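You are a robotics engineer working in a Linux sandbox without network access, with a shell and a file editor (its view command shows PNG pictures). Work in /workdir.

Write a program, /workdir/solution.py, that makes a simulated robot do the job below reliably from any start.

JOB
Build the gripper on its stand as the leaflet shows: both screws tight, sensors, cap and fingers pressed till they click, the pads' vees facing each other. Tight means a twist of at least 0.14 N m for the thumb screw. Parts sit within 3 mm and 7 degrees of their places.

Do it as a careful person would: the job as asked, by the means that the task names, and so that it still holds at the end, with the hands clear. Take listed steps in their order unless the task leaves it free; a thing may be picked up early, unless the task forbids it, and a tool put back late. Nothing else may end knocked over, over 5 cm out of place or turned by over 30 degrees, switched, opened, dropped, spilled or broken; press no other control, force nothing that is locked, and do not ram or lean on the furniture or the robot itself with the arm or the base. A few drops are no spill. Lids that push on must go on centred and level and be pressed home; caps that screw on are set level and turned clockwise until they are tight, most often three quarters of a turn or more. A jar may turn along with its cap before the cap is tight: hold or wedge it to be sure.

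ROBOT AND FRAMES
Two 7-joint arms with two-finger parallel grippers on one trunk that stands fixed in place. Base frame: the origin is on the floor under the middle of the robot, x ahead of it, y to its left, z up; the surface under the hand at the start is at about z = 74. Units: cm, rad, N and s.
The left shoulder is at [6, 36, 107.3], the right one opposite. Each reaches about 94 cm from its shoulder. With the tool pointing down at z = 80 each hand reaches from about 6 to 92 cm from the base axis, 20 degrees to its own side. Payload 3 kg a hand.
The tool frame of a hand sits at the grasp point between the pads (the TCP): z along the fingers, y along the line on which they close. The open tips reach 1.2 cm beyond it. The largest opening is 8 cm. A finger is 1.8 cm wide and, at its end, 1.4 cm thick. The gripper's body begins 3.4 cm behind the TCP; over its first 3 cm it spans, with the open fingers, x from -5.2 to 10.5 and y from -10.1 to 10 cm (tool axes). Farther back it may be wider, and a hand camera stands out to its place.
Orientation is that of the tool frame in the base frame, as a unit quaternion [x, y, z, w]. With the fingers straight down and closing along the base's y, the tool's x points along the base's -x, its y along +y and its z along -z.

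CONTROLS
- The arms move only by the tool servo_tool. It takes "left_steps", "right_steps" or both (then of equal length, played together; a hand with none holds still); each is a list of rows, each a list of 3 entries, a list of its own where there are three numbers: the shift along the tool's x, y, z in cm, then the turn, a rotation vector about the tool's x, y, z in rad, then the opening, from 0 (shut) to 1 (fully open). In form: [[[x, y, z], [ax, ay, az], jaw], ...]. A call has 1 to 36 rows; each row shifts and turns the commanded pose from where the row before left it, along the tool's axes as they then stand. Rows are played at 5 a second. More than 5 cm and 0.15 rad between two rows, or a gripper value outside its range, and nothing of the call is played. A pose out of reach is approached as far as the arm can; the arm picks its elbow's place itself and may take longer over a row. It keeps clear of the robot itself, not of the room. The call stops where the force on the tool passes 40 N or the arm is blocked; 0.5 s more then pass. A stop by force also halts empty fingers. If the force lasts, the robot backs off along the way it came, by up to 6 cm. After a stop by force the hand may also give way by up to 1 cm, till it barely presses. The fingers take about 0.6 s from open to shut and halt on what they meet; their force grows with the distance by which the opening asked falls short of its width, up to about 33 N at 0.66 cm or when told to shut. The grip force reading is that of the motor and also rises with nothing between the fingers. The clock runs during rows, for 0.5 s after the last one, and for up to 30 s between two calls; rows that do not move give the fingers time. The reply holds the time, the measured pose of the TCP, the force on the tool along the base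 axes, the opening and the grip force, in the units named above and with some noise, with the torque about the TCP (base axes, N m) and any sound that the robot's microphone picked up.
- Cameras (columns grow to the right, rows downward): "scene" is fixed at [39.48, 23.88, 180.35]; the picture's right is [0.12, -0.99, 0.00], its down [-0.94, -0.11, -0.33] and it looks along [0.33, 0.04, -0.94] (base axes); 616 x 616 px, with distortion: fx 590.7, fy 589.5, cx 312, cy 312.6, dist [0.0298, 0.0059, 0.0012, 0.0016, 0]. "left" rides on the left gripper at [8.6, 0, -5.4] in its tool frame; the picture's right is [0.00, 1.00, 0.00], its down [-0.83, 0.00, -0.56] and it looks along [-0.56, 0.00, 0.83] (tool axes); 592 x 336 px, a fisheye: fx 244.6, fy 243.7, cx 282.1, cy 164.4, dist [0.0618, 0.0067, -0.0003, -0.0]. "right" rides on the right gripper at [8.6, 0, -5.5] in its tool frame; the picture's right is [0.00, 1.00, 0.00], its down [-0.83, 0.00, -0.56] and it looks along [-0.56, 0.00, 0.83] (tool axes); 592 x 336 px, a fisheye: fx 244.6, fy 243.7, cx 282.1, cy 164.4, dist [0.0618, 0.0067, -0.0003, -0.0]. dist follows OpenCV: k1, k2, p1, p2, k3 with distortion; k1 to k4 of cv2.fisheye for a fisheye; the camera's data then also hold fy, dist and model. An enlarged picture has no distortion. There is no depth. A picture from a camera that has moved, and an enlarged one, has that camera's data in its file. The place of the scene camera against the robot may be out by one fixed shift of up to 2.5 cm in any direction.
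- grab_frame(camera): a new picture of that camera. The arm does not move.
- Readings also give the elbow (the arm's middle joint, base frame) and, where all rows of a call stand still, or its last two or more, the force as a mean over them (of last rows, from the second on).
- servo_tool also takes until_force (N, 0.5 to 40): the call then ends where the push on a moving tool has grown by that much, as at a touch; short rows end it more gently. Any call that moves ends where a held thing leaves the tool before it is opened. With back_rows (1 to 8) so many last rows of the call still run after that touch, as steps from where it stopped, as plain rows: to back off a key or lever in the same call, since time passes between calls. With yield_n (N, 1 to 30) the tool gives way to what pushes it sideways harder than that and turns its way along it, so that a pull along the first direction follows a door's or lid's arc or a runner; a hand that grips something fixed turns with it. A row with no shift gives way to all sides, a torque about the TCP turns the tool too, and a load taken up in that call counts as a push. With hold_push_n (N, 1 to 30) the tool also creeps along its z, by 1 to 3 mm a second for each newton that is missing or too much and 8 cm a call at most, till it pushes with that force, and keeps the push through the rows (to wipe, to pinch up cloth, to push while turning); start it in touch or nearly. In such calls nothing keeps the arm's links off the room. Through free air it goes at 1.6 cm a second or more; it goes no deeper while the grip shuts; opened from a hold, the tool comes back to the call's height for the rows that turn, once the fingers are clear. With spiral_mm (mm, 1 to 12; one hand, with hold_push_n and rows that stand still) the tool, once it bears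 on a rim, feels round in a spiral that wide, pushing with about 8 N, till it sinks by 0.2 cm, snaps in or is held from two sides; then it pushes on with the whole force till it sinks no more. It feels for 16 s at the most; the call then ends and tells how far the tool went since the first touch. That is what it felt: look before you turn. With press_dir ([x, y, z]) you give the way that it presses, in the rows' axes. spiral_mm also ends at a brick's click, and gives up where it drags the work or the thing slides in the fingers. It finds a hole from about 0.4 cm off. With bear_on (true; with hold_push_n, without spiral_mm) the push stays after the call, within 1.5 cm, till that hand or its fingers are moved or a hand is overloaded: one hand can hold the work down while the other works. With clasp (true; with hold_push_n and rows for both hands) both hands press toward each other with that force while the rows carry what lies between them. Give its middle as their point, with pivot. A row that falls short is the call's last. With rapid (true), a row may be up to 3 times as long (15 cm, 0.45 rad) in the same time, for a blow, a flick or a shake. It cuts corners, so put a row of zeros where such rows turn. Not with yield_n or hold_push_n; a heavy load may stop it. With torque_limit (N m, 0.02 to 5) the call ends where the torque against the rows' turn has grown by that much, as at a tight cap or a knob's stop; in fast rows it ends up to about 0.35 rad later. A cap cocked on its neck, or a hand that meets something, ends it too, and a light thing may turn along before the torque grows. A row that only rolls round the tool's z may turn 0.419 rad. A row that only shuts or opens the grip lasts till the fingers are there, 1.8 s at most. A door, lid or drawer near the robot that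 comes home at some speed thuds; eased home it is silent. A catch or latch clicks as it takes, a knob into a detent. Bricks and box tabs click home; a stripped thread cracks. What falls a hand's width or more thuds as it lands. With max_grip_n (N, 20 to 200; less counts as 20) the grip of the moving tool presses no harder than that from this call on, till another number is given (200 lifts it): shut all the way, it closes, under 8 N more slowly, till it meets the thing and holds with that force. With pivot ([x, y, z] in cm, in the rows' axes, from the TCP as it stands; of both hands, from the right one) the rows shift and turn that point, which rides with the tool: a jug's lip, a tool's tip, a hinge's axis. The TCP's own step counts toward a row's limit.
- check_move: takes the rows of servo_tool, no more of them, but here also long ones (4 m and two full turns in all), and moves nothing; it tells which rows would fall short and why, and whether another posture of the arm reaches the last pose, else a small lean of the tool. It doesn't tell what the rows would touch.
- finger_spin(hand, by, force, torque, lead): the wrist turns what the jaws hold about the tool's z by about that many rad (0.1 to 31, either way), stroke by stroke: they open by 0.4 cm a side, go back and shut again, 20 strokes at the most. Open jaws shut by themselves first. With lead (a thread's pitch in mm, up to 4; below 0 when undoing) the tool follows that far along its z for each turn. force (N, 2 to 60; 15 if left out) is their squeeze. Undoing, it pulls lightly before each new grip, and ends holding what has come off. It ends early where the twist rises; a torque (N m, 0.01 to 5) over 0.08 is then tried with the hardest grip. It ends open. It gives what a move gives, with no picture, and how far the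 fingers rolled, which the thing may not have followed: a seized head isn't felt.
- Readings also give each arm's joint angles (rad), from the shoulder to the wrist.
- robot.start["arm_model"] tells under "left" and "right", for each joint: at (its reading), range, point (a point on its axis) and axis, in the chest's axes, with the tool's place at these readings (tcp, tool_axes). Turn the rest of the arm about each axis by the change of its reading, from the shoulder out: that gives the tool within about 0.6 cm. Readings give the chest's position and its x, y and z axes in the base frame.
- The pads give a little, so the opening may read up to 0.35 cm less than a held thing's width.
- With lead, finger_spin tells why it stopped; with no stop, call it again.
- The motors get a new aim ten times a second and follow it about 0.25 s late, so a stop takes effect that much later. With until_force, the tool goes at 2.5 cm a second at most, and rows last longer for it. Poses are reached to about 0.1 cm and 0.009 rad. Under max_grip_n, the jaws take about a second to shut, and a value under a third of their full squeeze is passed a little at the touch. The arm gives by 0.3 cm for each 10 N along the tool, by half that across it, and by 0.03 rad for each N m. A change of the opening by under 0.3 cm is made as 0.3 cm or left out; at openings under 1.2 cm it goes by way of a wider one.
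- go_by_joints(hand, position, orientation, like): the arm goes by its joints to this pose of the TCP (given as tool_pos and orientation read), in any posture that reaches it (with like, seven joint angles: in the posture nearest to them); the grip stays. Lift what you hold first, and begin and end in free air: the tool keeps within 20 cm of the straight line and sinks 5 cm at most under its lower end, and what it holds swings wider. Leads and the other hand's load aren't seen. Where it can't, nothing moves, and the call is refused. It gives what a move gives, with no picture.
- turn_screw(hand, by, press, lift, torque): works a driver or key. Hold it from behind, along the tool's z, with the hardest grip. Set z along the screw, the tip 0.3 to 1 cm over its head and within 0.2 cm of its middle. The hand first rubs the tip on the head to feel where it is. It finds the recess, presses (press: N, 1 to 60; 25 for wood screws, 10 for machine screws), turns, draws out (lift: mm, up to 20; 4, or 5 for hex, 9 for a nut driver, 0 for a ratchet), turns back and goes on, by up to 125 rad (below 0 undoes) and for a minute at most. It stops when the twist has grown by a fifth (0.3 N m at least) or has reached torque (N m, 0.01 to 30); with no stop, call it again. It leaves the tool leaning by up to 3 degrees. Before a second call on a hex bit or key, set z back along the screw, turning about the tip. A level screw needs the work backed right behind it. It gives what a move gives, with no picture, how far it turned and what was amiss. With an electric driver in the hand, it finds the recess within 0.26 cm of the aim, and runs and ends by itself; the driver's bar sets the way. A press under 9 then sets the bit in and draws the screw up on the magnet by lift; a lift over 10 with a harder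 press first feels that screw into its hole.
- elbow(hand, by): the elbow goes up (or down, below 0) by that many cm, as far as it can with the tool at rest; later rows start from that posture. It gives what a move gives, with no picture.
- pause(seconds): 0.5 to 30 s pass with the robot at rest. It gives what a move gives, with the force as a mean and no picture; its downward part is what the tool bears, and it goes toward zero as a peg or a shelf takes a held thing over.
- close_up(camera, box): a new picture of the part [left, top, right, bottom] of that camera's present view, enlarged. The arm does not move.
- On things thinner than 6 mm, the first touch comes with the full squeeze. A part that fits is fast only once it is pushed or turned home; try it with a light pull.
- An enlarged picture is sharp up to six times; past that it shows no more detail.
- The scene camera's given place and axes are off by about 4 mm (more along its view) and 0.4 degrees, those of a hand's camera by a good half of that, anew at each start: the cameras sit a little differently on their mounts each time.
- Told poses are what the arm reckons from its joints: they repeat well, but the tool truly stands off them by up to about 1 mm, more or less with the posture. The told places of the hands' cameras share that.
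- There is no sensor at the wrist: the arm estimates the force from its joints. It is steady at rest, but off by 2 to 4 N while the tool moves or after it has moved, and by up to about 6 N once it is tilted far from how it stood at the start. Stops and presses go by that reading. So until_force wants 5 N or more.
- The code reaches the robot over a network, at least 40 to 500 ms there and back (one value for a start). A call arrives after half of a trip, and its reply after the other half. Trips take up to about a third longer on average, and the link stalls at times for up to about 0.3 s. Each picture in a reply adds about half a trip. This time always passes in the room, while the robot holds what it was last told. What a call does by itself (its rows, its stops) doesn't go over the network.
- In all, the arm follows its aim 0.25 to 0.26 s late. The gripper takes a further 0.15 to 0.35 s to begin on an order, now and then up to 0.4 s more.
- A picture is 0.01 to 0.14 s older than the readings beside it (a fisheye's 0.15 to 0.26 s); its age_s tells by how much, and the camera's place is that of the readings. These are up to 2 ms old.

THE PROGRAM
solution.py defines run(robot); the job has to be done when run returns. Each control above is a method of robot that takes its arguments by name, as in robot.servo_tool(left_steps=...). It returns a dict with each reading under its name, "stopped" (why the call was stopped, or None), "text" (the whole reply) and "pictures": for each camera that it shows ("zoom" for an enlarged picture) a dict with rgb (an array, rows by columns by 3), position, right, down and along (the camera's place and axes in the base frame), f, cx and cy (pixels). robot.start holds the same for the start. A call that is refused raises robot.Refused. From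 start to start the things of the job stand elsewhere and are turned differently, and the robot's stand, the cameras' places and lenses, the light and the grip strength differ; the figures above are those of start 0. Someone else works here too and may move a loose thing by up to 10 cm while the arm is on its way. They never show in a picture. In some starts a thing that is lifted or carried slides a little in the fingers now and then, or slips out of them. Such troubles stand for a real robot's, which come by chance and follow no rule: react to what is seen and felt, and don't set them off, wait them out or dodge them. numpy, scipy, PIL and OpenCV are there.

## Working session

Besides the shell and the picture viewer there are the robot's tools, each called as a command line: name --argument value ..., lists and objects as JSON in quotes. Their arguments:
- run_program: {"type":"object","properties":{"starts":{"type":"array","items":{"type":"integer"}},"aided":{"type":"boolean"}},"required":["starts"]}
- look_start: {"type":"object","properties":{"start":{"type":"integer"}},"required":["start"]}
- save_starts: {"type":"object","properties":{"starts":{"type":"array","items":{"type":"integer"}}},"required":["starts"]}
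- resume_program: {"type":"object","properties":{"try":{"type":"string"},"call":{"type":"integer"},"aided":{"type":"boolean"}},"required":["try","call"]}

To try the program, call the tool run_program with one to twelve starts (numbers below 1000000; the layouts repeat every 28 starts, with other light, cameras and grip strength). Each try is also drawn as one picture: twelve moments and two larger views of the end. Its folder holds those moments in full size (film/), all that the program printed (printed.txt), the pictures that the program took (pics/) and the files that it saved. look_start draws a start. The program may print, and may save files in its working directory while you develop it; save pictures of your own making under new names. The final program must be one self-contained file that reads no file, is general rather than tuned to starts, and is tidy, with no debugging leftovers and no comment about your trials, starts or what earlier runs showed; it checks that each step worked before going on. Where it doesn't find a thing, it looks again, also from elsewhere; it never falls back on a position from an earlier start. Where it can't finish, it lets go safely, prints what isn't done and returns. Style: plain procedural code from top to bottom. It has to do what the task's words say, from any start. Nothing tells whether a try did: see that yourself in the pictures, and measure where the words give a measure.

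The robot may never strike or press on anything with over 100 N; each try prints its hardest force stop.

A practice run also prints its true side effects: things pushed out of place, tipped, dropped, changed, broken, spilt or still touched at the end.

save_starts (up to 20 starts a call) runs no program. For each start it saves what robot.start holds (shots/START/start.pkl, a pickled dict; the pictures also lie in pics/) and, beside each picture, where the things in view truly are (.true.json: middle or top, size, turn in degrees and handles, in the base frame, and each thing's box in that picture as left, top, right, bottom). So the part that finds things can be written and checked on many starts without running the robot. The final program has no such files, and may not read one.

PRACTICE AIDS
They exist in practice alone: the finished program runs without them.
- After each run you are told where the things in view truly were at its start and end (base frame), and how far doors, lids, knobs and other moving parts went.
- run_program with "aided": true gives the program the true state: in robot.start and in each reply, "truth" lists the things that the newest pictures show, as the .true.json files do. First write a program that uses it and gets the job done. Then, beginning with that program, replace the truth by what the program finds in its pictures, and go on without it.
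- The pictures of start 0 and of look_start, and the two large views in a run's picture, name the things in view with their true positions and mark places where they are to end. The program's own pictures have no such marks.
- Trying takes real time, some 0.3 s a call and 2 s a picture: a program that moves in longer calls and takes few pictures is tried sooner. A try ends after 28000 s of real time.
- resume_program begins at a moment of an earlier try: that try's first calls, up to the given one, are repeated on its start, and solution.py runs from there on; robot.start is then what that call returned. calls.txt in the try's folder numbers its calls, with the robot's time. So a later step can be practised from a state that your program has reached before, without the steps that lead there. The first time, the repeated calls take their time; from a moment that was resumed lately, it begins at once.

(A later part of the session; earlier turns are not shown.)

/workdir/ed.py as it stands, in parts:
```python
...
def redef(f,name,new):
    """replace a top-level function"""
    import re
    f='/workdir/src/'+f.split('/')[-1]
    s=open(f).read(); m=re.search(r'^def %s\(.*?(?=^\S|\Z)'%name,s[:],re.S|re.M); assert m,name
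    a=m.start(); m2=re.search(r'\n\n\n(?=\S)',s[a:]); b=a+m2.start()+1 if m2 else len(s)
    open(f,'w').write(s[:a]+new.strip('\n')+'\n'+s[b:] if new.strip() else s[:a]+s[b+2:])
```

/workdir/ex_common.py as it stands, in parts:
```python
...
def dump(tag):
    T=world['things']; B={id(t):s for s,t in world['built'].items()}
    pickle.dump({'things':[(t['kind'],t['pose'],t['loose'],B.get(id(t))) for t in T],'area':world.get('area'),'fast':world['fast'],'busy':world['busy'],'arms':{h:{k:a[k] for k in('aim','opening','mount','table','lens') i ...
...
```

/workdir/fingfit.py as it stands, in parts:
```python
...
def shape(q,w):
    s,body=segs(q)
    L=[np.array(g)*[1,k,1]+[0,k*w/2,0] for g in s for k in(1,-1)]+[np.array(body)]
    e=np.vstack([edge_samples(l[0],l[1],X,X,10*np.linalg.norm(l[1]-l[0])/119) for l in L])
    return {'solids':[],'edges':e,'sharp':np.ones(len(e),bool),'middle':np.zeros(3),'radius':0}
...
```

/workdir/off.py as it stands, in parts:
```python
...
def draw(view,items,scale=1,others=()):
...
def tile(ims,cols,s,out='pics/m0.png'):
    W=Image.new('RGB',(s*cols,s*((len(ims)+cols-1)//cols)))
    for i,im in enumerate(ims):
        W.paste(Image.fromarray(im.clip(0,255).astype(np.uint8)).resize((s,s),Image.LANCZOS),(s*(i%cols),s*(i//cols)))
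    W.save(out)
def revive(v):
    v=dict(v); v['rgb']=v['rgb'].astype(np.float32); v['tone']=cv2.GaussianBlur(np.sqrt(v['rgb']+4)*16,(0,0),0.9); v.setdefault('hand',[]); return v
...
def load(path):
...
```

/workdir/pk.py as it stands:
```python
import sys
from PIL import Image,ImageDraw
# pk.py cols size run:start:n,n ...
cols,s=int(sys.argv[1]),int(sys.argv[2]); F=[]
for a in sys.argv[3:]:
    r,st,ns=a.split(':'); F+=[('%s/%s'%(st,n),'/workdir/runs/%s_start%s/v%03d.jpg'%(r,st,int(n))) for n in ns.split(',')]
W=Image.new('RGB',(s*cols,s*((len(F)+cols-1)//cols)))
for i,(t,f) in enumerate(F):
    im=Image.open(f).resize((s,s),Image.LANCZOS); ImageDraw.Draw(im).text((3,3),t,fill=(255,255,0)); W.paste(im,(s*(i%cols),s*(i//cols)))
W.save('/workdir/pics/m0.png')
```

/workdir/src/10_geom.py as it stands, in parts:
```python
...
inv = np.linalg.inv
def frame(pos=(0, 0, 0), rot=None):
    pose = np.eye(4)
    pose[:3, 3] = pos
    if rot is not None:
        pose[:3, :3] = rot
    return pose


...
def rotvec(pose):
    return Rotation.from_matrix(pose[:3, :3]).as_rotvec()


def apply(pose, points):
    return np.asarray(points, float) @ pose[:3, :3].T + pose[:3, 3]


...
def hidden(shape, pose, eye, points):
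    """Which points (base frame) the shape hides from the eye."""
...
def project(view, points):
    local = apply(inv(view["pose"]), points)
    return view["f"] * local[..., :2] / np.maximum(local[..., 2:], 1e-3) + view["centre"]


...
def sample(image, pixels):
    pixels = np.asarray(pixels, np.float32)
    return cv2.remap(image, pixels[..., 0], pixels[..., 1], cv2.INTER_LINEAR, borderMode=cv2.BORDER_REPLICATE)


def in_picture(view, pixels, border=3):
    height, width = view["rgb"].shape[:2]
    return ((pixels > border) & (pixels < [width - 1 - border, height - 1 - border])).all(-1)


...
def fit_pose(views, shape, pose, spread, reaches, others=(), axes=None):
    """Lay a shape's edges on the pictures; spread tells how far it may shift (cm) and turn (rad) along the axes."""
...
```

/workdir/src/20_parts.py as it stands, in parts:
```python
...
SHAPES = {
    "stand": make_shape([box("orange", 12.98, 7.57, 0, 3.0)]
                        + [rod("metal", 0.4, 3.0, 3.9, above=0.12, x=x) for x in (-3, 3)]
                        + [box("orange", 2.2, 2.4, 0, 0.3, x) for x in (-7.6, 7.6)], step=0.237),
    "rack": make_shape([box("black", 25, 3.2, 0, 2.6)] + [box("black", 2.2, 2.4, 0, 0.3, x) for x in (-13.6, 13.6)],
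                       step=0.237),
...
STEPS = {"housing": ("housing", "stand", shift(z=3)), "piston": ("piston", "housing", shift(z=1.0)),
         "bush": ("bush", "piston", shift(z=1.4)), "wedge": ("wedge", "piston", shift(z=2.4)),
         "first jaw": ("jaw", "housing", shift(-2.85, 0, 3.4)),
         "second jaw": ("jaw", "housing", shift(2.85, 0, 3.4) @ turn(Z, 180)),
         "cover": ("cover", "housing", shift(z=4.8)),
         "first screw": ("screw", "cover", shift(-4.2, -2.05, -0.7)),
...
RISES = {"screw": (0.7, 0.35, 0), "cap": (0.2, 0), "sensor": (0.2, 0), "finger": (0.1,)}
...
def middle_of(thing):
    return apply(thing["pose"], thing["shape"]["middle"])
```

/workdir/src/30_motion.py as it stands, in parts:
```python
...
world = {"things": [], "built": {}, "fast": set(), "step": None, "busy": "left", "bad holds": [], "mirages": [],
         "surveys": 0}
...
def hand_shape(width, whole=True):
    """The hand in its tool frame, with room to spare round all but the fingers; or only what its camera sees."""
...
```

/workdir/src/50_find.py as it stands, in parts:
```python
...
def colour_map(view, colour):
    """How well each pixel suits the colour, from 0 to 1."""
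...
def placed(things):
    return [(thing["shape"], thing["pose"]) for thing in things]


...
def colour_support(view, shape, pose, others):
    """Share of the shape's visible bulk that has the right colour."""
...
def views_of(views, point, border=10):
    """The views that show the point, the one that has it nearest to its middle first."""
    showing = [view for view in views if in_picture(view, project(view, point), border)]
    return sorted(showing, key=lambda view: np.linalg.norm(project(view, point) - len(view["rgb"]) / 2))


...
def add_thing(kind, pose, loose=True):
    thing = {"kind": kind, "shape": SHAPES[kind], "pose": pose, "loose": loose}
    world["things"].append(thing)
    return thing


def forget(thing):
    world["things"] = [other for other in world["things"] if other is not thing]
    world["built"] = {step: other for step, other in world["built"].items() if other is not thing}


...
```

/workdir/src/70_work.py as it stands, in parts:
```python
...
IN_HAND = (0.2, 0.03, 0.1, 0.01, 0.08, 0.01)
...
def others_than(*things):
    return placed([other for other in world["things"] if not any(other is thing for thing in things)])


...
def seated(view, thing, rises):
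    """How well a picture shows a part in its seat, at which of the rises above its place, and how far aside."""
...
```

View /workdir/pics/m0.png

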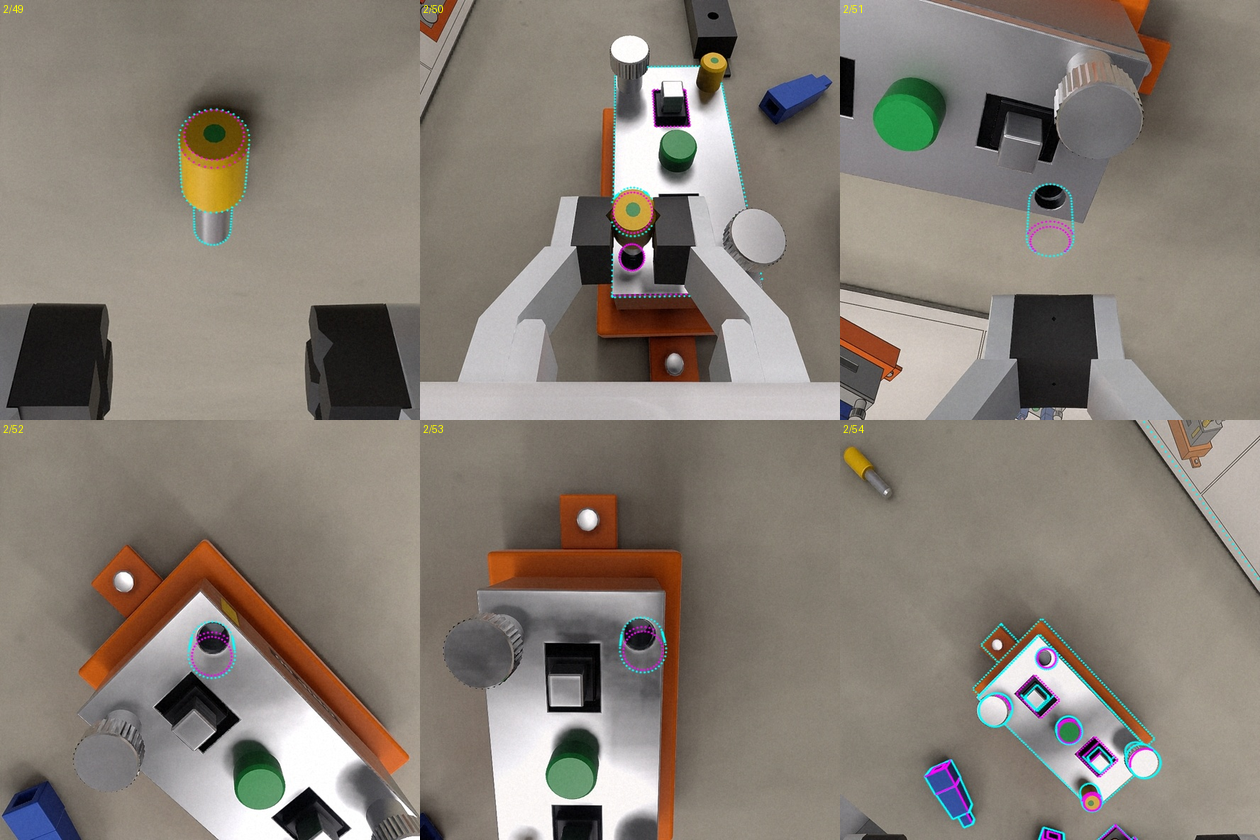

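```bash
cd /workdir; cat off.py | head -80; cat st.py; ls runs/026_start2 | head -100 | tr '\n' ' '; grep -n -i "screw" runs/026_start6/log.txt | cut -c1-200 | head -40
```

```text
import glob,pickle,json,sys,time
dbg=show=err=keep=dump=lambda *a:None
exec(''.join(open(f).read() for f in sorted(glob.glob('src/[1-8]*.py'))))
from PIL import Image

for h,a in arms.items(): a['shoulder']=np.array([6,36*SIDE[h],107.3])
np.set_printoptions(precision=2,suppress=True,linewidth=170)
def draw(view,items,scale=1,others=()):
    im=np.ascontiguousarray(view['rgb'].clip(0,255).astype(np.uint8))
    if scale!=1: im=cv2.resize(im,None,fx=scale,fy=scale,interpolation=cv2.INTER_CUBIC)
    for shape,pose in items:
        idx,o=visible_edges(shape,pose,view['pose'][:3,3],[i for i in items if i[1] is not pose]+list(others))
        for p,oo in zip(project(view,apply(pose,shape['edges'][idx,:3])),o):
            p=(p+.5)*scale-.5
            if abs(p).max()<5000: cv2.circle(im,(int(p[0]*16),int(p[1]*16)),12,(0,255,255) if oo else (255,0,255),-1,cv2.LINE_AA,4)
    return im
def tile(ims,cols,s,out='pics/m0.png'):
    W=Image.new('RGB',(s*cols,s*((len(ims)+cols-1)//cols)))
    for i,im in enumerate(ims):
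        W.paste(Image.fromarray(im.clip(0,255).astype(np.uint8)).resize((s,s),Image.LANCZOS),(s*(i%cols),s*(i//cols)))
    W.save(out)
def revive(v):
    v=dict(v); v['rgb']=v['rgb'].astype(np.float32); v['tone']=cv2.GaussianBlur(np.sqrt(v['rgb']+4)*16,(0,0),0.9); v.setdefault('hand',[]); return v
def truth(n): return json.load(open('shots/%d/pics/000_scene.true.json'%n))['things']
def load(path):
    S=pickle.load(open(path,'rb')); world['things']=[]
    world['built']={}
    for k,p,l,b in S['things']:
        t=add_thing(k,p,l)
        if b or k=='stand': world['built'][b or k]=t
    world['area']=S['area']
    for h in arms: arms[h].update(S['arms'][h])
import sys,glob,re,collections
import numpy as np
C=collections.defaultdict(list); H=collections.defaultdict(list); S=[]
num=lambda s:[float(x) for x in s.split()]
for f in sorted(glob.glob('/workdir/runs/%s_*/log.txt'%sys.argv[1])):
    st=f.split('start')[1].split('/')[0]; kind=''
    for l in open(f):
        w=l.split()
        if '>>' in l and 'moving' not in l: kind=w[2]
        if w[1]=='confirm': C[w[2]].append((float(w[3]),st+'/'+w[0].split(':')[1]))
        m=re.search(r'in hand \[(.*?)\] ray (\S+) (\S+) \((.*?)\) TRUE \(\[(.*?)\] (\d+)',l)
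        if m:
            a,b=np.array(num(m[1])),np.array(num(m[5]))
            if max(abs(a).max(),abs(b).max())>float(sys.argv[2]) or abs(float(m[3]))>4: print('hand',kind,st+'/'+w[0].split(':')[1],'fit',a[[0,2]],m[3],'true',b[[0,2]],m[6],m[4])
        if w[1] in('spin','stroke','press'): S.append(st+' '+l.strip().split(' ',1)[1].replace("'",'').replace('fingers rolled: ','').replace('strokes: ','s'))
for k,v in C.items(): v.sort(); print(k,len(v),'median',v[len(v)//2][0],v[:4])
if len(sys.argv)>3: print('\n'.join(s for s in S if sys.argv[3] in s))
calls.txt film film.png k_hand_061_2.pkl k_hand_074_5.pkl k_hand_089_8.pkl k_hand_093_9.pkl k_hand_097_10.pkl k_hand_121_14.pkl k_hand_135_17.pkl k_hand_171_24.pkl k_hand_185_27.pkl k_hand_210_31.pkl k_hand_248_37.pkl k_hand_275_41.pkl k_hand_292_44.pkl k_hand_326_49.pkl k_round_163_22.pkl k_round_163_23.pkl k_round_350_54.pkl k_round_350_55.pkl k_round_369_59.pkl k_round_369_60.pkl k_round_388_64.pkl k_round_388_65.pkl k_round_407_69.pkl k_round_407_70.pkl k_seat_066_3.pkl k_seat_079_6.pkl k_seat_102_11.pkl k_seat_127_15.pkl k_seat_140_18.pkl k_seat_176_25.pkl k_seat_190_28.pkl k_seat_217_32.pkl k_seat_227_33.pkl k_seat_256_38.pkl k_seat_266_39.pkl k_seat_281_42.pkl k_seat_300_45.pkl k_seat_333_50.pkl k_seat_336_51.pkl k_seat_339_52.pkl k_seat_352_55.pkl k_seat_355_56.pkl k_seat_358_57.pkl k_seat_371_60.pkl k_seat_374_61.pkl k_seat_377_62.pkl k_seat_390_65.pkl k_seat_393_66.pkl k_seat_396_67.pkl k_seat_409_70.pkl k_seat_412_71.pkl k_seat_415_72.pkl log.txt pics printed.txt solution.py state_029_survey.pkl state_066_housing.pkl state_079_piston.pkl state_102_bush.pkl state_127_wedge.pkl state_140_first_jaw.pkl state_176_second_jaw.pkl state_190_cover.pkl state_227_first_screw.pkl state_266_second_screw.pkl state_281_cap.pkl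 state_303_first_sensor.pkl v001.jpg v002.jpg v003.jpg v004.jpg v005.jpg v006.jpg v007.jpg v008.jpg v009.jpg v010.jpg v011.jpg v012.jpg v013.jpg v014.jpg v015.jpg v016.jpg v017.jpg v018.jpg v019.jpg v020.jpg v021.jpg v022.jpg v023.jpg v024.jpg v025.jpg v026.jpg v027.jpg v028.jpg v029.jpg 86:134:23 >> moving the screw right (screw 0 3.35 y 0 -80) [ 76.64 -25.84]
87:137:23 look screw (.60) [ .06 -.1 -.02] TRUE ([-.13 -.09 .02] 81)
90:145:24 >> screw right (screw 0 3.35 y 0 60)
91:147:24 look screw (.52 .49 .09) [-.31 .52 .01] TRUE ([-.09 -.22 .01] 81)
92:147:25 >> screw right (screw 0 3.35 y 0 60)
93:149:25 look screw (.52 .49 .10) [-.01 -.03 -.01] TRUE ([-.08 -.19 .02] 81)
101:161:27 refit screw [ .02 -.05 -0. ] .01 .47 93
102:161:27 refit screw [.08 .15 .01] -.08 .48 93
103:161:27 refit screw [.09 .16 0. ] .11 .28 93
104:161:27 confirm screw .46 .70 [ .02 -.07 -0. ] TRUE ([-.15 -.16 .58] 0)
108:171:28 refit screw [ .12 -.01 0. ] -.01 .28 96
109:171:28 refit screw [ .01 -.08 -0. ] -.01 .14 94
110:171:28 refit screw [-.07 -.19 -0. ] .01 .40 92
111:171:28 confirm screw .31 0 [-.09 -.18 -0. ] TRUE ([-.18 -.01 -.11] 0)
113:174:29 refit screw [-.14 .1 0. ] -.04 .48 73
114:174:29 refit screw [ .05 -.08 -0. ] -.11 .69 70
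115:174:29 refit screw [-.02 -.03 -0. ] .10 .74 72
116:174:29 confirm screw .73 0 [-.03 -.04 -0. ] TRUE ([-.16 -.12 -.11] 0)
117:174:30 >> moving the screw right (screw .00 .00 rough) [ 56.64 -11.66]
118:176:30 look screw (.56 .17 .09) [ .04 -.24 0. ] TRUE ([-.15 -0. .01] 81)
121:184:31 >> screw left (screw 0 3.35 y 0 60)
122:187:31 look screw (.47 .44 .07) [-.06 -.35 -.01] TRUE ([.16 .15 .03] 81)
123:187:32 >> screw left (screw 0 3.35 y 0 73)
124:189:32 look screw (.57 .54 .12) [ .02 .05 -.01] TRUE ([.14 .1 .04] 81)
128:194:33 !! SETBACK the screw slipped out of the fingers [58.49 -9.09 87.42]
131:213:35 missing ['screw']
132:213:35 !! SETBACK no screw is to be seen [ 73.61 -42.58 100.22]
135:232:37 >> screw right (screw 0 3.35 y 0 60)
136:235:37 look screw (-.04 .18 .17) [-.86 -1.03 0. ] TRUE ([23.03 25.39 8.22] 0)
137:235:38 !! SETBACK the screw is not where it was [ 51.59 -26.58 79.71]
139:241:40 >> screw right (screw 0 3.35 y 0 60)
140:243:40 look screw (.00 -.03 .19) [ .35 -1.39 -0. ] TRUE ([12.17 23.59 8.22] 0)
141:243:41 !! SETBACK the screw is not where it was [ 60.6 -24.32 79.73]
144:262:43 >> screw right (screw 0 3.35 y 0 60)
145:265:43 look screw (.00 .09 .05) [-.56 -1.09 0. ] TRUE ([ 22.83 -12.01 8.22] 0)
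146:265:44 !! SETBACK the screw is not where it was [51.41 10.8 79.63]
148:272:46 >> moving the screw left (screw 0 1.95 z 180 83) [69.14 23.34]
149:274:46 look screw (.13 .16 .11) [ .75 -.38 -0. ] TRUE ([ 4.13 -14.61 8.22] 0)
150:274:47 !! SETBACK the screw is not where it was [70.17 16.31 80.37]
151:280:49 refit screw [ .03 .03 -0. ] -.00 .49 78
```

```bash
cd /workdir; sed -n 86,135p runs/026_start6/log.txt | cut -c1-200; python3 pk.py 3 420 026:6:30,31,32,33,34,27
```

```text
134:23 >> moving the screw right (screw 0 3.35 y 0 -80) [ 76.64 -25.84]
137:23 look screw (.60) [ .06 -.1 -.02] TRUE ([-.13 -.09 .02] 81)
139:24 at part [-.05 -.04 0. ] False
140:24 width 1.65 1.82
145:24 >> screw right (screw 0 3.35 y 0 60)
147:24 look screw (.52 .49 .09) [-.31 .52 .01] TRUE ([-.09 -.22 .01] 81)
147:25 >> screw right (screw 0 3.35 y 0 60)
149:25 look screw (.52 .49 .10) [-.01 -.03 -.01] TRUE ([-.08 -.19 .02] 81)
151:26 at part [-.03 -.07 .04] False
152:26 width 1.67 1.82
155:26 in hand [-.15 -.05 .13] ray .20 .35 (.61 .75) TRUE ([ .09 -0. 0. ] 1)
155:26 refit cover [.06 .19 0. ] -.05 1.34 37
156:27 entry [-.01 -.05 1.61]
157:27 down [ .07 -.1 .62] [-.3 -1.1 .7] []
161:27 refit cover [ .14 -.09 .02] .78 .93 225
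161:27 refit screw [ .02 -.05 -0. ] .01 .47 93
161:27 refit screw [.08 .15 .01] -.08 .48 93
161:27 refit screw [.09 .16 0. ] .11 .28 93
161:27 confirm screw .46 .70 [ .02 -.07 -0. ] TRUE ([-.15 -.16 .58] 0)
164:28 spin [-.22 -.19 -.2 ] ['fingers rolled: 18.5', 'strokes: 7']
165:28 spin [-.16 -.19 -.3 ] ['fingers rolled: 14.259', 'strokes: 7', 'stopped: TIGHT']
171:28 refit cover [-.05 -.15 -.01] -.53 .57 203
171:28 refit screw [ .12 -.01 0. ] -.01 .28 96
171:28 refit screw [ .01 -.08 -0. ] -.01 .14 94
171:28 refit screw [-.07 -.19 -0. ] .01 .40 92
171:28 confirm screw .31 0 [-.09 -.18 -0. ] TRUE ([-.18 -.01 -.11] 0)
174:29 refit cover [.05 .14 0. ] -.96 .99 197
174:29 refit screw [-.14 .1 0. ] -.04 .48 73
174:29 refit screw [ .05 -.08 -0. ] -.11 .69 70
174:29 refit screw [-.02 -.03 -0. ] .10 .74 72
174:29 confirm screw .73 0 [-.03 -.04 -0. ] TRUE ([-.16 -.12 -.11] 0)
174:30 >> moving the screw right (screw .00 .00 rough) [ 56.64 -11.66]
176:30 look screw (.56 .17 .09) [ .04 -.24 0. ] TRUE ([-.15 -0. .01] 81)
178:31 at part [-.05 .02 .03] False
179:31 width 3.89 4.08
184:31 >> screw left (screw 0 3.35 y 0 60)
187:31 look screw (.47 .44 .07) [-.06 -.35 -.01] TRUE ([.16 .15 .03] 81)
187:32 >> screw left (screw 0 3.35 y 0 73)
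189:32 look screw (.57 .54 .12) [ .02 .05 -.01] TRUE ([.14 .1 .04] 81)
191:33 at part [ .1 -.04 .04] False
192:33 width 1.65 1.82
194:33 ** servo_tool [] row 7 (left hand): the held thing left the tool; the commanded pose is now the measured one
194:33 !! SETBACK the screw slipped out of the fingers [58.49 -9.09 87.42]
195:33 ** servo_tool ['heard: thud, thud'] 
200:35 in seat? () TRUE ([ 3.9 -8.62 -.15] 0)
213:35 missing ['screw']
213:35 !! SETBACK no screw is to be seen [ 73.61 -42.58 100.22]
219:37 in seat? () TRUE ([ 3.9 -8.62 -.15] 0)
232:37 missing []
232:37 >> screw right (screw 0 3.35 y 0 60)
```

View /workdir/pics/m0.png

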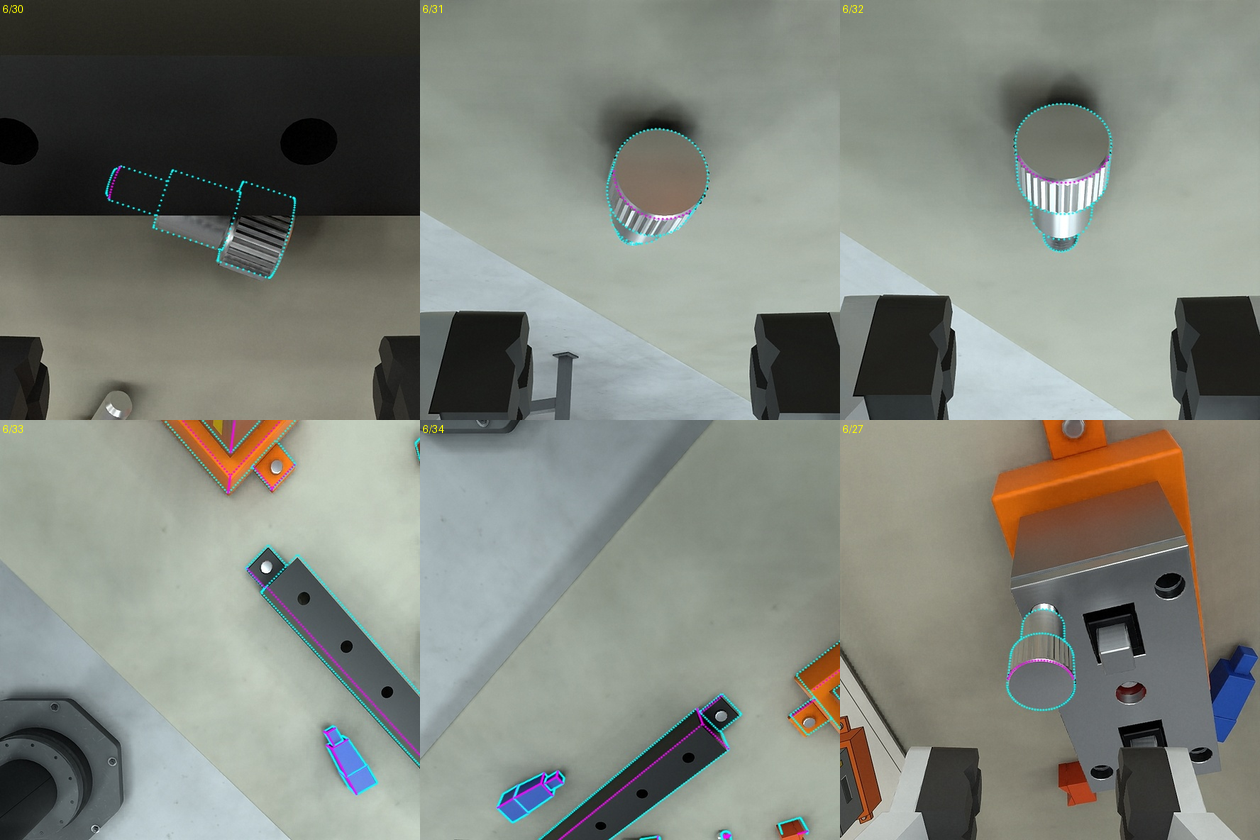

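```bash
cd /workdir; cat res.py; grep -h -E "SETBACK|\*\* " runs/026_start{7,9,10,11,12,13}/log.txt | grep -v "snap\|click'" | cut -c1-190; for s in 2 6 7 9 10 11 12 13; do echo $s $(grep -c "slipped" runs/026_start$s/log.txt) $(grep -c ">> moving" runs/026_start$s/log.txt) $(tail -1 runs/026_start$s/calls.txt | cut -c1-60); done
```

```text
import sys,glob,re,os
# summary of runs: setbacks per start
for d in sorted(glob.glob('/workdir/runs/%s_*'%sys.argv[1]),key=lambda d:int(d.split('start')[1])):
    L=open(d+'/log.txt').read().split('\n') if os.path.exists(d+'/log.txt') else []
    last=''; out=[]
    for l in L:
        if '>>' in l: last=l.split('>> ')[1].split(' (')[0]
        if '!!' in l: out.append('%s<%s> %s'%(l.split()[0],last,l.split('SETBACK ')[1][:70]))
    print(os.path.basename(d),'spirals',sum(' spiral' in l for l in L),'|',open(d+'/printed.txt').read().strip().split('\n')[-1][:100])
    for o in out[:int(sys.argv[2]) if len(sys.argv)>2 else 6]: print('    ',o)
115:17 ** servo_tool ['heard: thud'] row 14 (left hand): the held thing left the tool; the commanded pose is now the measured one
115:17 !! SETBACK the jaw slipped out of the fingers [72.97 8.37 90.03]
141:23 ** servo_tool ['heard: thud'] row 15 (left hand): the held thing left the tool; the commanded pose is now the measured one
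141:23 !! SETBACK the jaw slipped out of the fingers [65.86 17.87 90.01]
152:26 !! SETBACK the fingers did not get hold of the jaw [64.06 34.03 75.79]
163:29 !! SETBACK the fingers did not get hold of the jaw [64.03 34.1 75.77]
174:32 !! SETBACK the fingers did not get hold of the jaw [63.94 34.08 75.81]
185:35 !! SETBACK the fingers did not get hold of the jaw [63.84 34.16 75.79]
223:43 ** servo_tool ['heard: thud'] row 20 (left hand): the held thing left the tool; the commanded pose is now the measured one
223:43 !! SETBACK the cover slipped out of the fingers [74.91 33.73 89.93]
236:46 ** servo_tool [] row 4 (left hand): the held thing left the tool; the commanded pose is now the measured one
236:46 !! SETBACK the cover slipped out of the fingers [73.05 38.47 82.14]
72:11 !! SETBACK the bush is not where it was [58.69 35.94 80.05]
377:63 ** servo_tool [] row 1 (left hand): the force on the tool passed its limit at 40 N (the readings are from after the stop); the commanded pose is now the mea
50:5 ** servo_tool [] row 7 (left hand): the held thing left the tool; the commanded pose is now the measured one
50:5 !! SETBACK the piston slipped out of the fingers [73.26 13.78 89.97]
320:54 ** servo_tool ['heard: thud'] row 14 (right hand): the held thing left the tool; the commanded pose is now the measured one
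320:54 !! SETBACK the pad slipped out of the fingers [ 57.04 -33.94 94.11]
2 2 6 421 1170.8 s servo_tool
6 1 4 337 923.0 s servo_tool
7 4 10 464 1222.2 s servo_tool
9 0 7 394 1122.8 s servo_tool
10 1 3 365 1063.2 s servo_tool
11 1 2 342 972.2 s servo_tool
12 0 3 339 962.6 s servo_tool
13 0 1 319 1070.1 s servo_tool
```

```bash
cd /workdir; awk -F: '$1>=141 && $1<=206' runs/026_start7/log.txt | cut -c1-200; grep -B6 -A6 "40 N" runs/026_start9/log.txt | cut -c1-200; grep -i "force stop\|hardest" runs/026_start*/calls.txt runs/026_start*/printed.txt | head; python3 pk.py 4 320 026:7:23,24,25,26,28,34,37,38
```

```text
141:23 ** servo_tool ['heard: thud'] row 15 (left hand): the held thing left the tool; the commanded pose is now the measured one
141:23 !! SETBACK the jaw slipped out of the fingers [65.86 17.87 90.01]
147:25 missing []
147:25 >> moving the jaw left (jaw 0 2.80 x 0 76) [60.07 40. ]
149:25 look jaw (.80) [-.11 -.1 .05] TRUE ([ .1 .12 -.09] 90)
151:26 at part [-.01 -.04 .04] False
152:26 width 1.45 1.00
152:26 !! SETBACK the fingers did not get hold of the jaw [64.06 34.03 75.79]
158:28 missing []
158:28 >> moving the jaw left (jaw 0 2.80 x 0 76) [60.07 40. ]
160:28 look jaw (.80) [-.07 -.01 -.04] TRUE ([ .08 .05 -.06] 90)
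162:29 at part [.03 .03 .01] False
163:29 width 1.45 1.00
163:29 !! SETBACK the fingers did not get hold of the jaw [64.03 34.1 75.77]
169:31 missing []
169:31 >> moving the jaw left (jaw 0 2.80 x 0 76) [60.07 40. ]
171:31 look jaw (.77) [-.07 -.01 .02] TRUE ([ .12 .03 -.07] 90)
173:32 at part [-.03 .02 .01] False
174:32 width 1.45 1.00
174:32 !! SETBACK the fingers did not get hold of the jaw [63.94 34.08 75.81]
180:34 missing []
180:34 >> moving the jaw left (jaw 0 2.80 x 0 76) [60.07 40. ]
182:34 look jaw (.79) [-.09 -.02 -0. ] TRUE ([ .08 .02 -.08] 90)
184:35 at part [ .01 -.04 .05] False
185:35 width 1.43 1.00
185:35 !! SETBACK the fingers did not get hold of the jaw [63.84 34.16 75.79]
191:37 missing []
191:37 >> moving the jaw left (jaw .00 72.00 rough) [60.07 40. ]
193:37 look jaw (.65) [ .06 .08 -.03] TRUE ([-.07 -.02 -.06] 90)
195:38 at part [ .04 -.01 -.07] False
196:38 width 3.52 3.61
201:38 >> jaw left (jaw 0 2.80 y 0 0)
203:38 look jaw (.80) [ .13 .2 -.01] TRUE ([-.13 -0. -.04] 0)
203:39 >> jaw left (jaw 0 2.80 y 0 0)
205:39 look jaw (.80) [-.04 -.01 .03] TRUE ([-.09 .01 -.07] 0)
368:61 refit pad [-.06 -0. .01] -.23 .94 99
368:61 confirm pad .94 0 [-.06 -.01 0. ] TRUE ([-.11 .06 -.11] 0)
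368:62 >> moving the pad left (pad .20 1.00 y 180 -20) [77.59 34.81]
370:62 look pad (.92) [-.02 .11 .1 ] TRUE ([-.12 .18 -.12] 0)
372:63 at part [-.01 .1 .06] False
373:63 width 2.17 2.20
377:63 ** servo_tool [] row 1 (left hand): the force on the tool passed its limit at 40 N (the readings are from after the stop); the commanded pose is now the mea
378:63 >> pad left (pad .20 1.00 y 0 0)
380:63 look pad (.93) [.2 .21 .07] TRUE ([-.1 -.11 -.06] 0)
382:64 at part [ .01 -.05 -.05] False
383:64 width 2.17 2.20
387:64 in hand [ .04 0. -.15] ray -.12 .77 (.82 .83) TRUE ([ .12 -0. .03] 0)
387:64 refit cover [ .04 -.03 -0. ] -.14 .93 98
```

View /workdir/pics/m0.png

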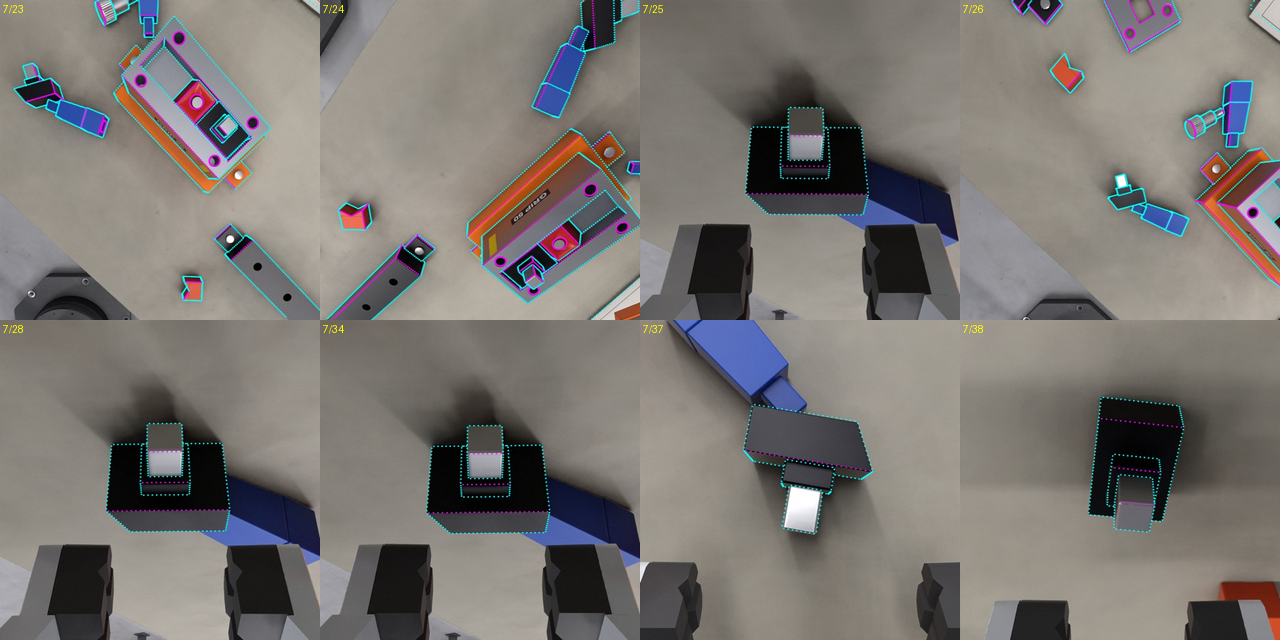

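```bash
cd /workdir; sed -n 372,379p runs/026_start9/calls.txt | cut -c1-300; cat runs/026_start9/printed.txt | tail -5; ls runs/026_start9/ | grep -v "^v0\|^k_\|^state"; for s in 7 10; do awk -F: '/down|spiral|press/' runs/026_start$s/log.txt | grep -i "limit\|40 N" | cut -c1-200; done
```

```text
372 1079.3 s servo_tool
373 1080.5 s servo_tool
374 1081.7 s servo_tool
375 1084.4 s servo_tool
376 1086.1 s servo_tool
377 1087.3 s servo_tool
378 1088.6 s servo_tool
379 1095.2 s servo_tool
Setback: the bush is not where it was
The gripper is built.
calls.txt
film
film.png
log.txt
pics
printed.txt
solution.py
89:14 spiral [-.07 .11 .65] [-1.9 .1 1.4] ['the left went: [.02, .02, -.26]', 'row 4 (left hand): the force on the tool passed its limit at 40 N (the readings are from after the stop)']
```

```bash
cd /workdir; cat >> off.py <<'EOF'
def kload(path):
    K=pickle.load(open(path,'rb')); v=dict(K['view']); v['rgb']=cv2.imdecode(v.pop('jpg'),1); v=revive(v)
    v['hand']=[(hand_shape(round(K['width'],1),False),K['tool_pose'])]
    world['things']=[]; world['built']={}; world['step']=K['step']
    for k,p,l in K['things']: add_thing(k,p,l)
    return K,v
def true_of(K,kind,m):
    C=[t for t in K['truth'] if t['name'].split()[-1].replace('plate','cover')==kind]
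    return min(C,key=lambda t:np.linalg.norm(t['centre']-m)) if C else None
EOF
cat > t.py <<'EOF'
exec(open('off.py').read())
K,v=kload('runs/026_start2/k_hand_326_49.pkl')
sh=SHAPES['sensor']; tool=K['tool']; before=K['pose']
print(true_of(K,'sensor',before[:3,3]))
f0=fit_pose([v],sh,before,IN_HAND,(16,10,6,4,3),placed(world['things']),tool[:3,:3])
print(apply(f0-before,sh['middle'])@tool[:3,:3],np.degrees(rotvec(inv(tool)@f0@inv(before)@tool)))
c=project(v,apply(before,sh['middle'])).astype(int)
ims=[draw(v,i,3,v['hand'])[3*c[1]-250:3*c[1]+250,3*c[0]-250:3*c[0]+250] for i in([],[(sh,before)],[(sh,f0)])]
tile(ims,3,420)
EOF
python3 t.py
```

```text
{'name': 'yellow sensor', 'centre': [79.1, 19.1, 85.7], 'size': [1.3, 1.3, 3.8], 'yaw': 124.0, 'tilt': 1, 'foot_top_z': [83.8, 87.6]}
[-0.1   0.02 -0.07] [0.02 0.91 0.05]
```

View /workdir/pics/m0.png

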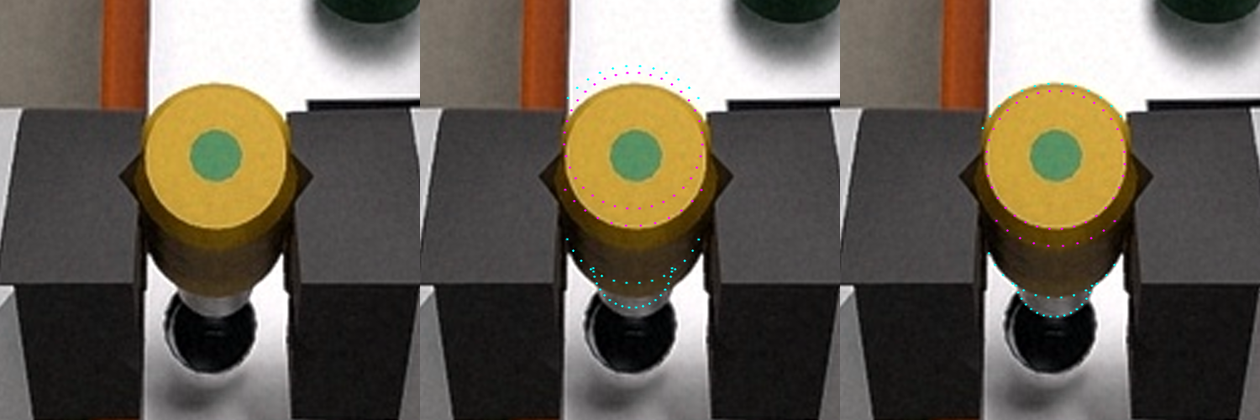

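```bash
cd /workdir; cat > seat_eval.py <<'EOF'
exec(open('off.py').read())
import collections
R=collections.defaultdict(list)
names=list(STEPS)
def both(v,thing):
    sup,rise,aside=seated(v,thing,RISES.get(thing['kind'],(0,)))
    pose=frame(aside+rise*Z)@thing['pose']
    return sup,colour_support(v,thing['shape'],pose,v['hand']+others_than(thing))
for f in sorted(glob.glob('runs/026_*/k_seat*.pkl'))[int(sys.argv[1])::2]:
    K,v=kload(f); tag=f.split('start')[1].replace('/k_seat','')[:-4]
    thing=add_thing(K['kind'],K['pose'],False)
    t=true_of(K,K['kind'],middle_of(thing))
    ok=t is not None and np.linalg.norm(t['centre']-middle_of(thing))<1
    R[K['kind'],ok].append((*both(v,thing),tag))
    # empty seats
    H=[t for t in world['things'] if t['kind']=='housing' and not t['loose']]
    if not H: continue
    built={'housing':H[0]['pose']}
    for s in names[1:]:
        k,h,seat=STEPS[s]; built[s]=built[h]@seat
    for s in names[1:]:
        k,h,seat=STEPS[s]
        m=apply(built[s],SHAPES[k]['middle'])
        if any(t['kind']==k and np.linalg.norm(middle_of(t)-m)<1.5 for t in world['things']): continue
        hm=apply(built[h],SHAPES[STEPS[h][0]]['middle'])
        if names.index(s)>names.index(K['step'])+4 or not any(t['kind']==STEPS[h][0] and np.linalg.norm(middle_of(t)-hm)<1.5 for t in world['things']): continue
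        if not views_of([v],m,40): continue
        th=add_thing(k,built[s],False); R[k,False].append((*both(v,th),tag+s)); forget(th)
pickle.dump(dict(R),open('/tmp/seat%s.pkl'%sys.argv[1],'wb'))
EOF
(OMP_NUM_THREADS=1 python3 seat_eval.py 0 & OMP_NUM_THREADS=1 python3 seat_eval.py 1; wait); cat > seat_rep.py <<'EOF'
import pickle,collections,numpy as np
R=collections.defaultdict(list)
for i in '01':
    for k,v in pickle.load(open('/tmp/seat%s.pkl'%i,'rb')).items(): R[k]+=v
for (k,ok),v in sorted(R.items()):
    v=sorted(v,key=lambda a:a[0]*np.sqrt(a[1]),reverse=not ok)
    print(k,ok,len(v),' '.join('%.2f/%.2f'%a[:2] for a in v[:6]),v[0][2])
EOF
python3 seat_rep.py
```

```text
bush False 8 0.55/0.00 0.67/0.00 0.53/0.00 0.58/0.00 0.60/0.00 0.59/0.00 12_066_6bush
bush True 9 0.79/0.00 0.88/0.00 0.92/0.00 0.79/0.00 0.90/0.00 0.65/0.00 10_092_13
cap False 40 0.00/0.00 0.00/0.00 0.00/0.00 0.00/0.00 0.00/0.00 0.00/0.00 10_157_26cap
cap True 7 0.73/1.00 0.75/1.00 0.79/1.00 0.81/1.00 0.81/1.00 0.82/1.00 9_244_42
cover False 33 0.43/0.91 0.47/0.58 0.35/0.81 0.35/0.71 0.29/0.53 0.28/0.54 9_102_17cover
cover True 8 0.96/0.90 1.01/0.90 1.01/0.91 1.04/0.90 1.05/0.89 1.06/0.89 13_135_22
finger False 51 0.42/0.07 0.50/0.00 0.00/0.00 0.00/0.00 0.00/0.00 0.00/0.00 11_266_44second finger
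finger True 12 0.73/0.93 0.75/0.99 0.79/0.91 0.77/0.98 0.79/0.94 0.78/0.98 10_313_50
housing True 8 0.53/0.90 0.82/0.90 0.83/0.93 0.84/0.95 0.85/0.95 0.88/0.92 9_053_3
jaw False 59 0.35/0.36 0.00/0.39 0.00/0.87 0.00/0.98 0.00/0.43 0.00/0.57 12_104_14second jaw
jaw True 16 0.66/0.67 0.67/0.69 0.72/0.70 0.75/0.67 0.73/0.71 0.73/0.77 12_118_17
pad False 22 0.00/0.00 0.00/0.00 0.00/0.00 0.00/0.00 0.00/0.00 0.00/0.00 10_313_50first pad
pad True 12 0.85/1.00 0.86/0.98 0.87/0.99 0.87/1.00 0.88/1.00 0.89/1.00 11_313_51
piston False 8 0.00/0.09 0.00/0.20 0.00/0.14 0.00/0.17 0.00/0.05 0.00/0.15 10_043_2piston
piston True 8 0.80/0.66 0.83/0.66 0.84/0.72 0.79/0.81 0.88/0.67 0.79/0.84 12_066_6
screw False 18 0.00/0.93 0.00/0.95 0.00/0.96 0.00/0.90 0.00/0.94 0.00/0.95 10_157_26first screw
screw True 32 0.26/1.00 0.32/1.00 0.39/1.00 0.40/1.00 0.44/1.00 0.44/1.00 11_184_30
sensor False 90 0.00/0.00 0.00/0.00 0.00/0.00 0.00/0.00 0.00/0.00 0.00/0.00 10_157_26first sensor
sensor True 13 0.73/0.98 0.76/0.98 0.82/0.95 0.83/0.95 0.82/0.97 0.84/0.96 9_289_49
wedge False 17 0.00/0.00 0.00/0.00 0.00/0.00 0.00/0.00 0.00/0.00 0.00/0.00 10_092_13wedge
wedge True 8 0.89/0.96 0.92/0.98 0.92/0.99 0.94/0.99 0.95/0.99 0.95/0.98 10_116_17
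```

```bash
cd /workdir; cat > t.py <<'EOF'
import sys; sys.path.insert(0,'/workdir')
from ed import *
redef('src/50_find.py','colour_support','''def colour_support(view, shape, pose, others):
    """Share of the shape's visible bulk that has the right colour."""
    suits, counts = [], []
    for solid in shape["solids"]:
        stride = len(solid["skin"]) // 60 + 1
        points = apply(pose, solid["skin"][::stride])
        pixels = project(view, points + 0.15 * (points.mean(0) - points))
        seen = in_picture(view, pixels)
        for other in others + [(dict(shape, solids=[s for s in shape["solids"] if s is not solid]), pose)]:
            seen &= ~hidden(*other, view["pose"][:3, 3], points)
        if seen.any():
            suits.append(sample(colour_map(view, solid["colour"]), pixels[None, seen]).mean())
            counts.append(seen.sum() * stride)
    return np.average(suits, weights=counts) if suits else 0.0
''')
EOF
python3 t.py; (OMP_NUM_THREADS=1 python3 seat_eval.py 0 & OMP_NUM_THREADS=1 python3 seat_eval.py 1; wait); python3 seat_rep.py | grep -E "bush|jaw|piston|housing"; cat ed.py
```

```text
bush False 8 0.55/0.00 0.67/0.00 0.53/0.00 0.58/0.00 0.60/0.00 0.59/0.00 12_066_6bush
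bush True 9 0.00/0.34 0.65/0.76 0.79/0.75 0.79/0.75 0.88/0.75 0.90/0.75 9_099_16
housing True 8 0.53/0.85 0.82/0.91 0.83/0.90 0.89/0.82 0.84/0.93 0.85/0.93 9_053_3
jaw False 59 0.35/0.27 0.00/0.41 0.00/0.86 0.00/0.98 0.00/0.43 0.00/0.83 12_104_14second jaw
jaw True 16 0.66/0.67 0.67/0.69 0.72/0.70 0.73/0.68 0.75/0.67 0.73/0.76 12_118_17
piston False 8 0.00/0.09 0.00/0.20 0.00/0.14 0.00/0.17 0.00/0.05 0.00/0.15 10_043_2piston
piston True 8 0.80/0.66 0.83/0.66 0.84/0.72 0.79/0.81 0.88/0.67 0.79/0.84 12_066_6
def sub(f,a,b):
    f='/workdir/src/'+f if '/' not in f and f[0].isdigit() else f
    s=open(f).read(); assert a in s,(f,a); open(f,'w').write(s.replace(a,b,1))
def redef(f,name,new):
    """replace a top-level function"""
    import re
    f='/workdir/src/'+f.split('/')[-1]
    s=open(f).read(); m=re.search(r'^def %s\(.*?(?=^\S|\Z)'%name,s[:],re.S|re.M); assert m,name
    a=m.start(); m2=re.search(r'\n\n\n(?=\S)',s[a:]); b=a+m2.start()+1 if m2 else len(s)
    open(f,'w').write(s[:a]+new.strip('\n')+'\n'+s[b:] if new.strip() else s[:a]+s[b+2:])
```

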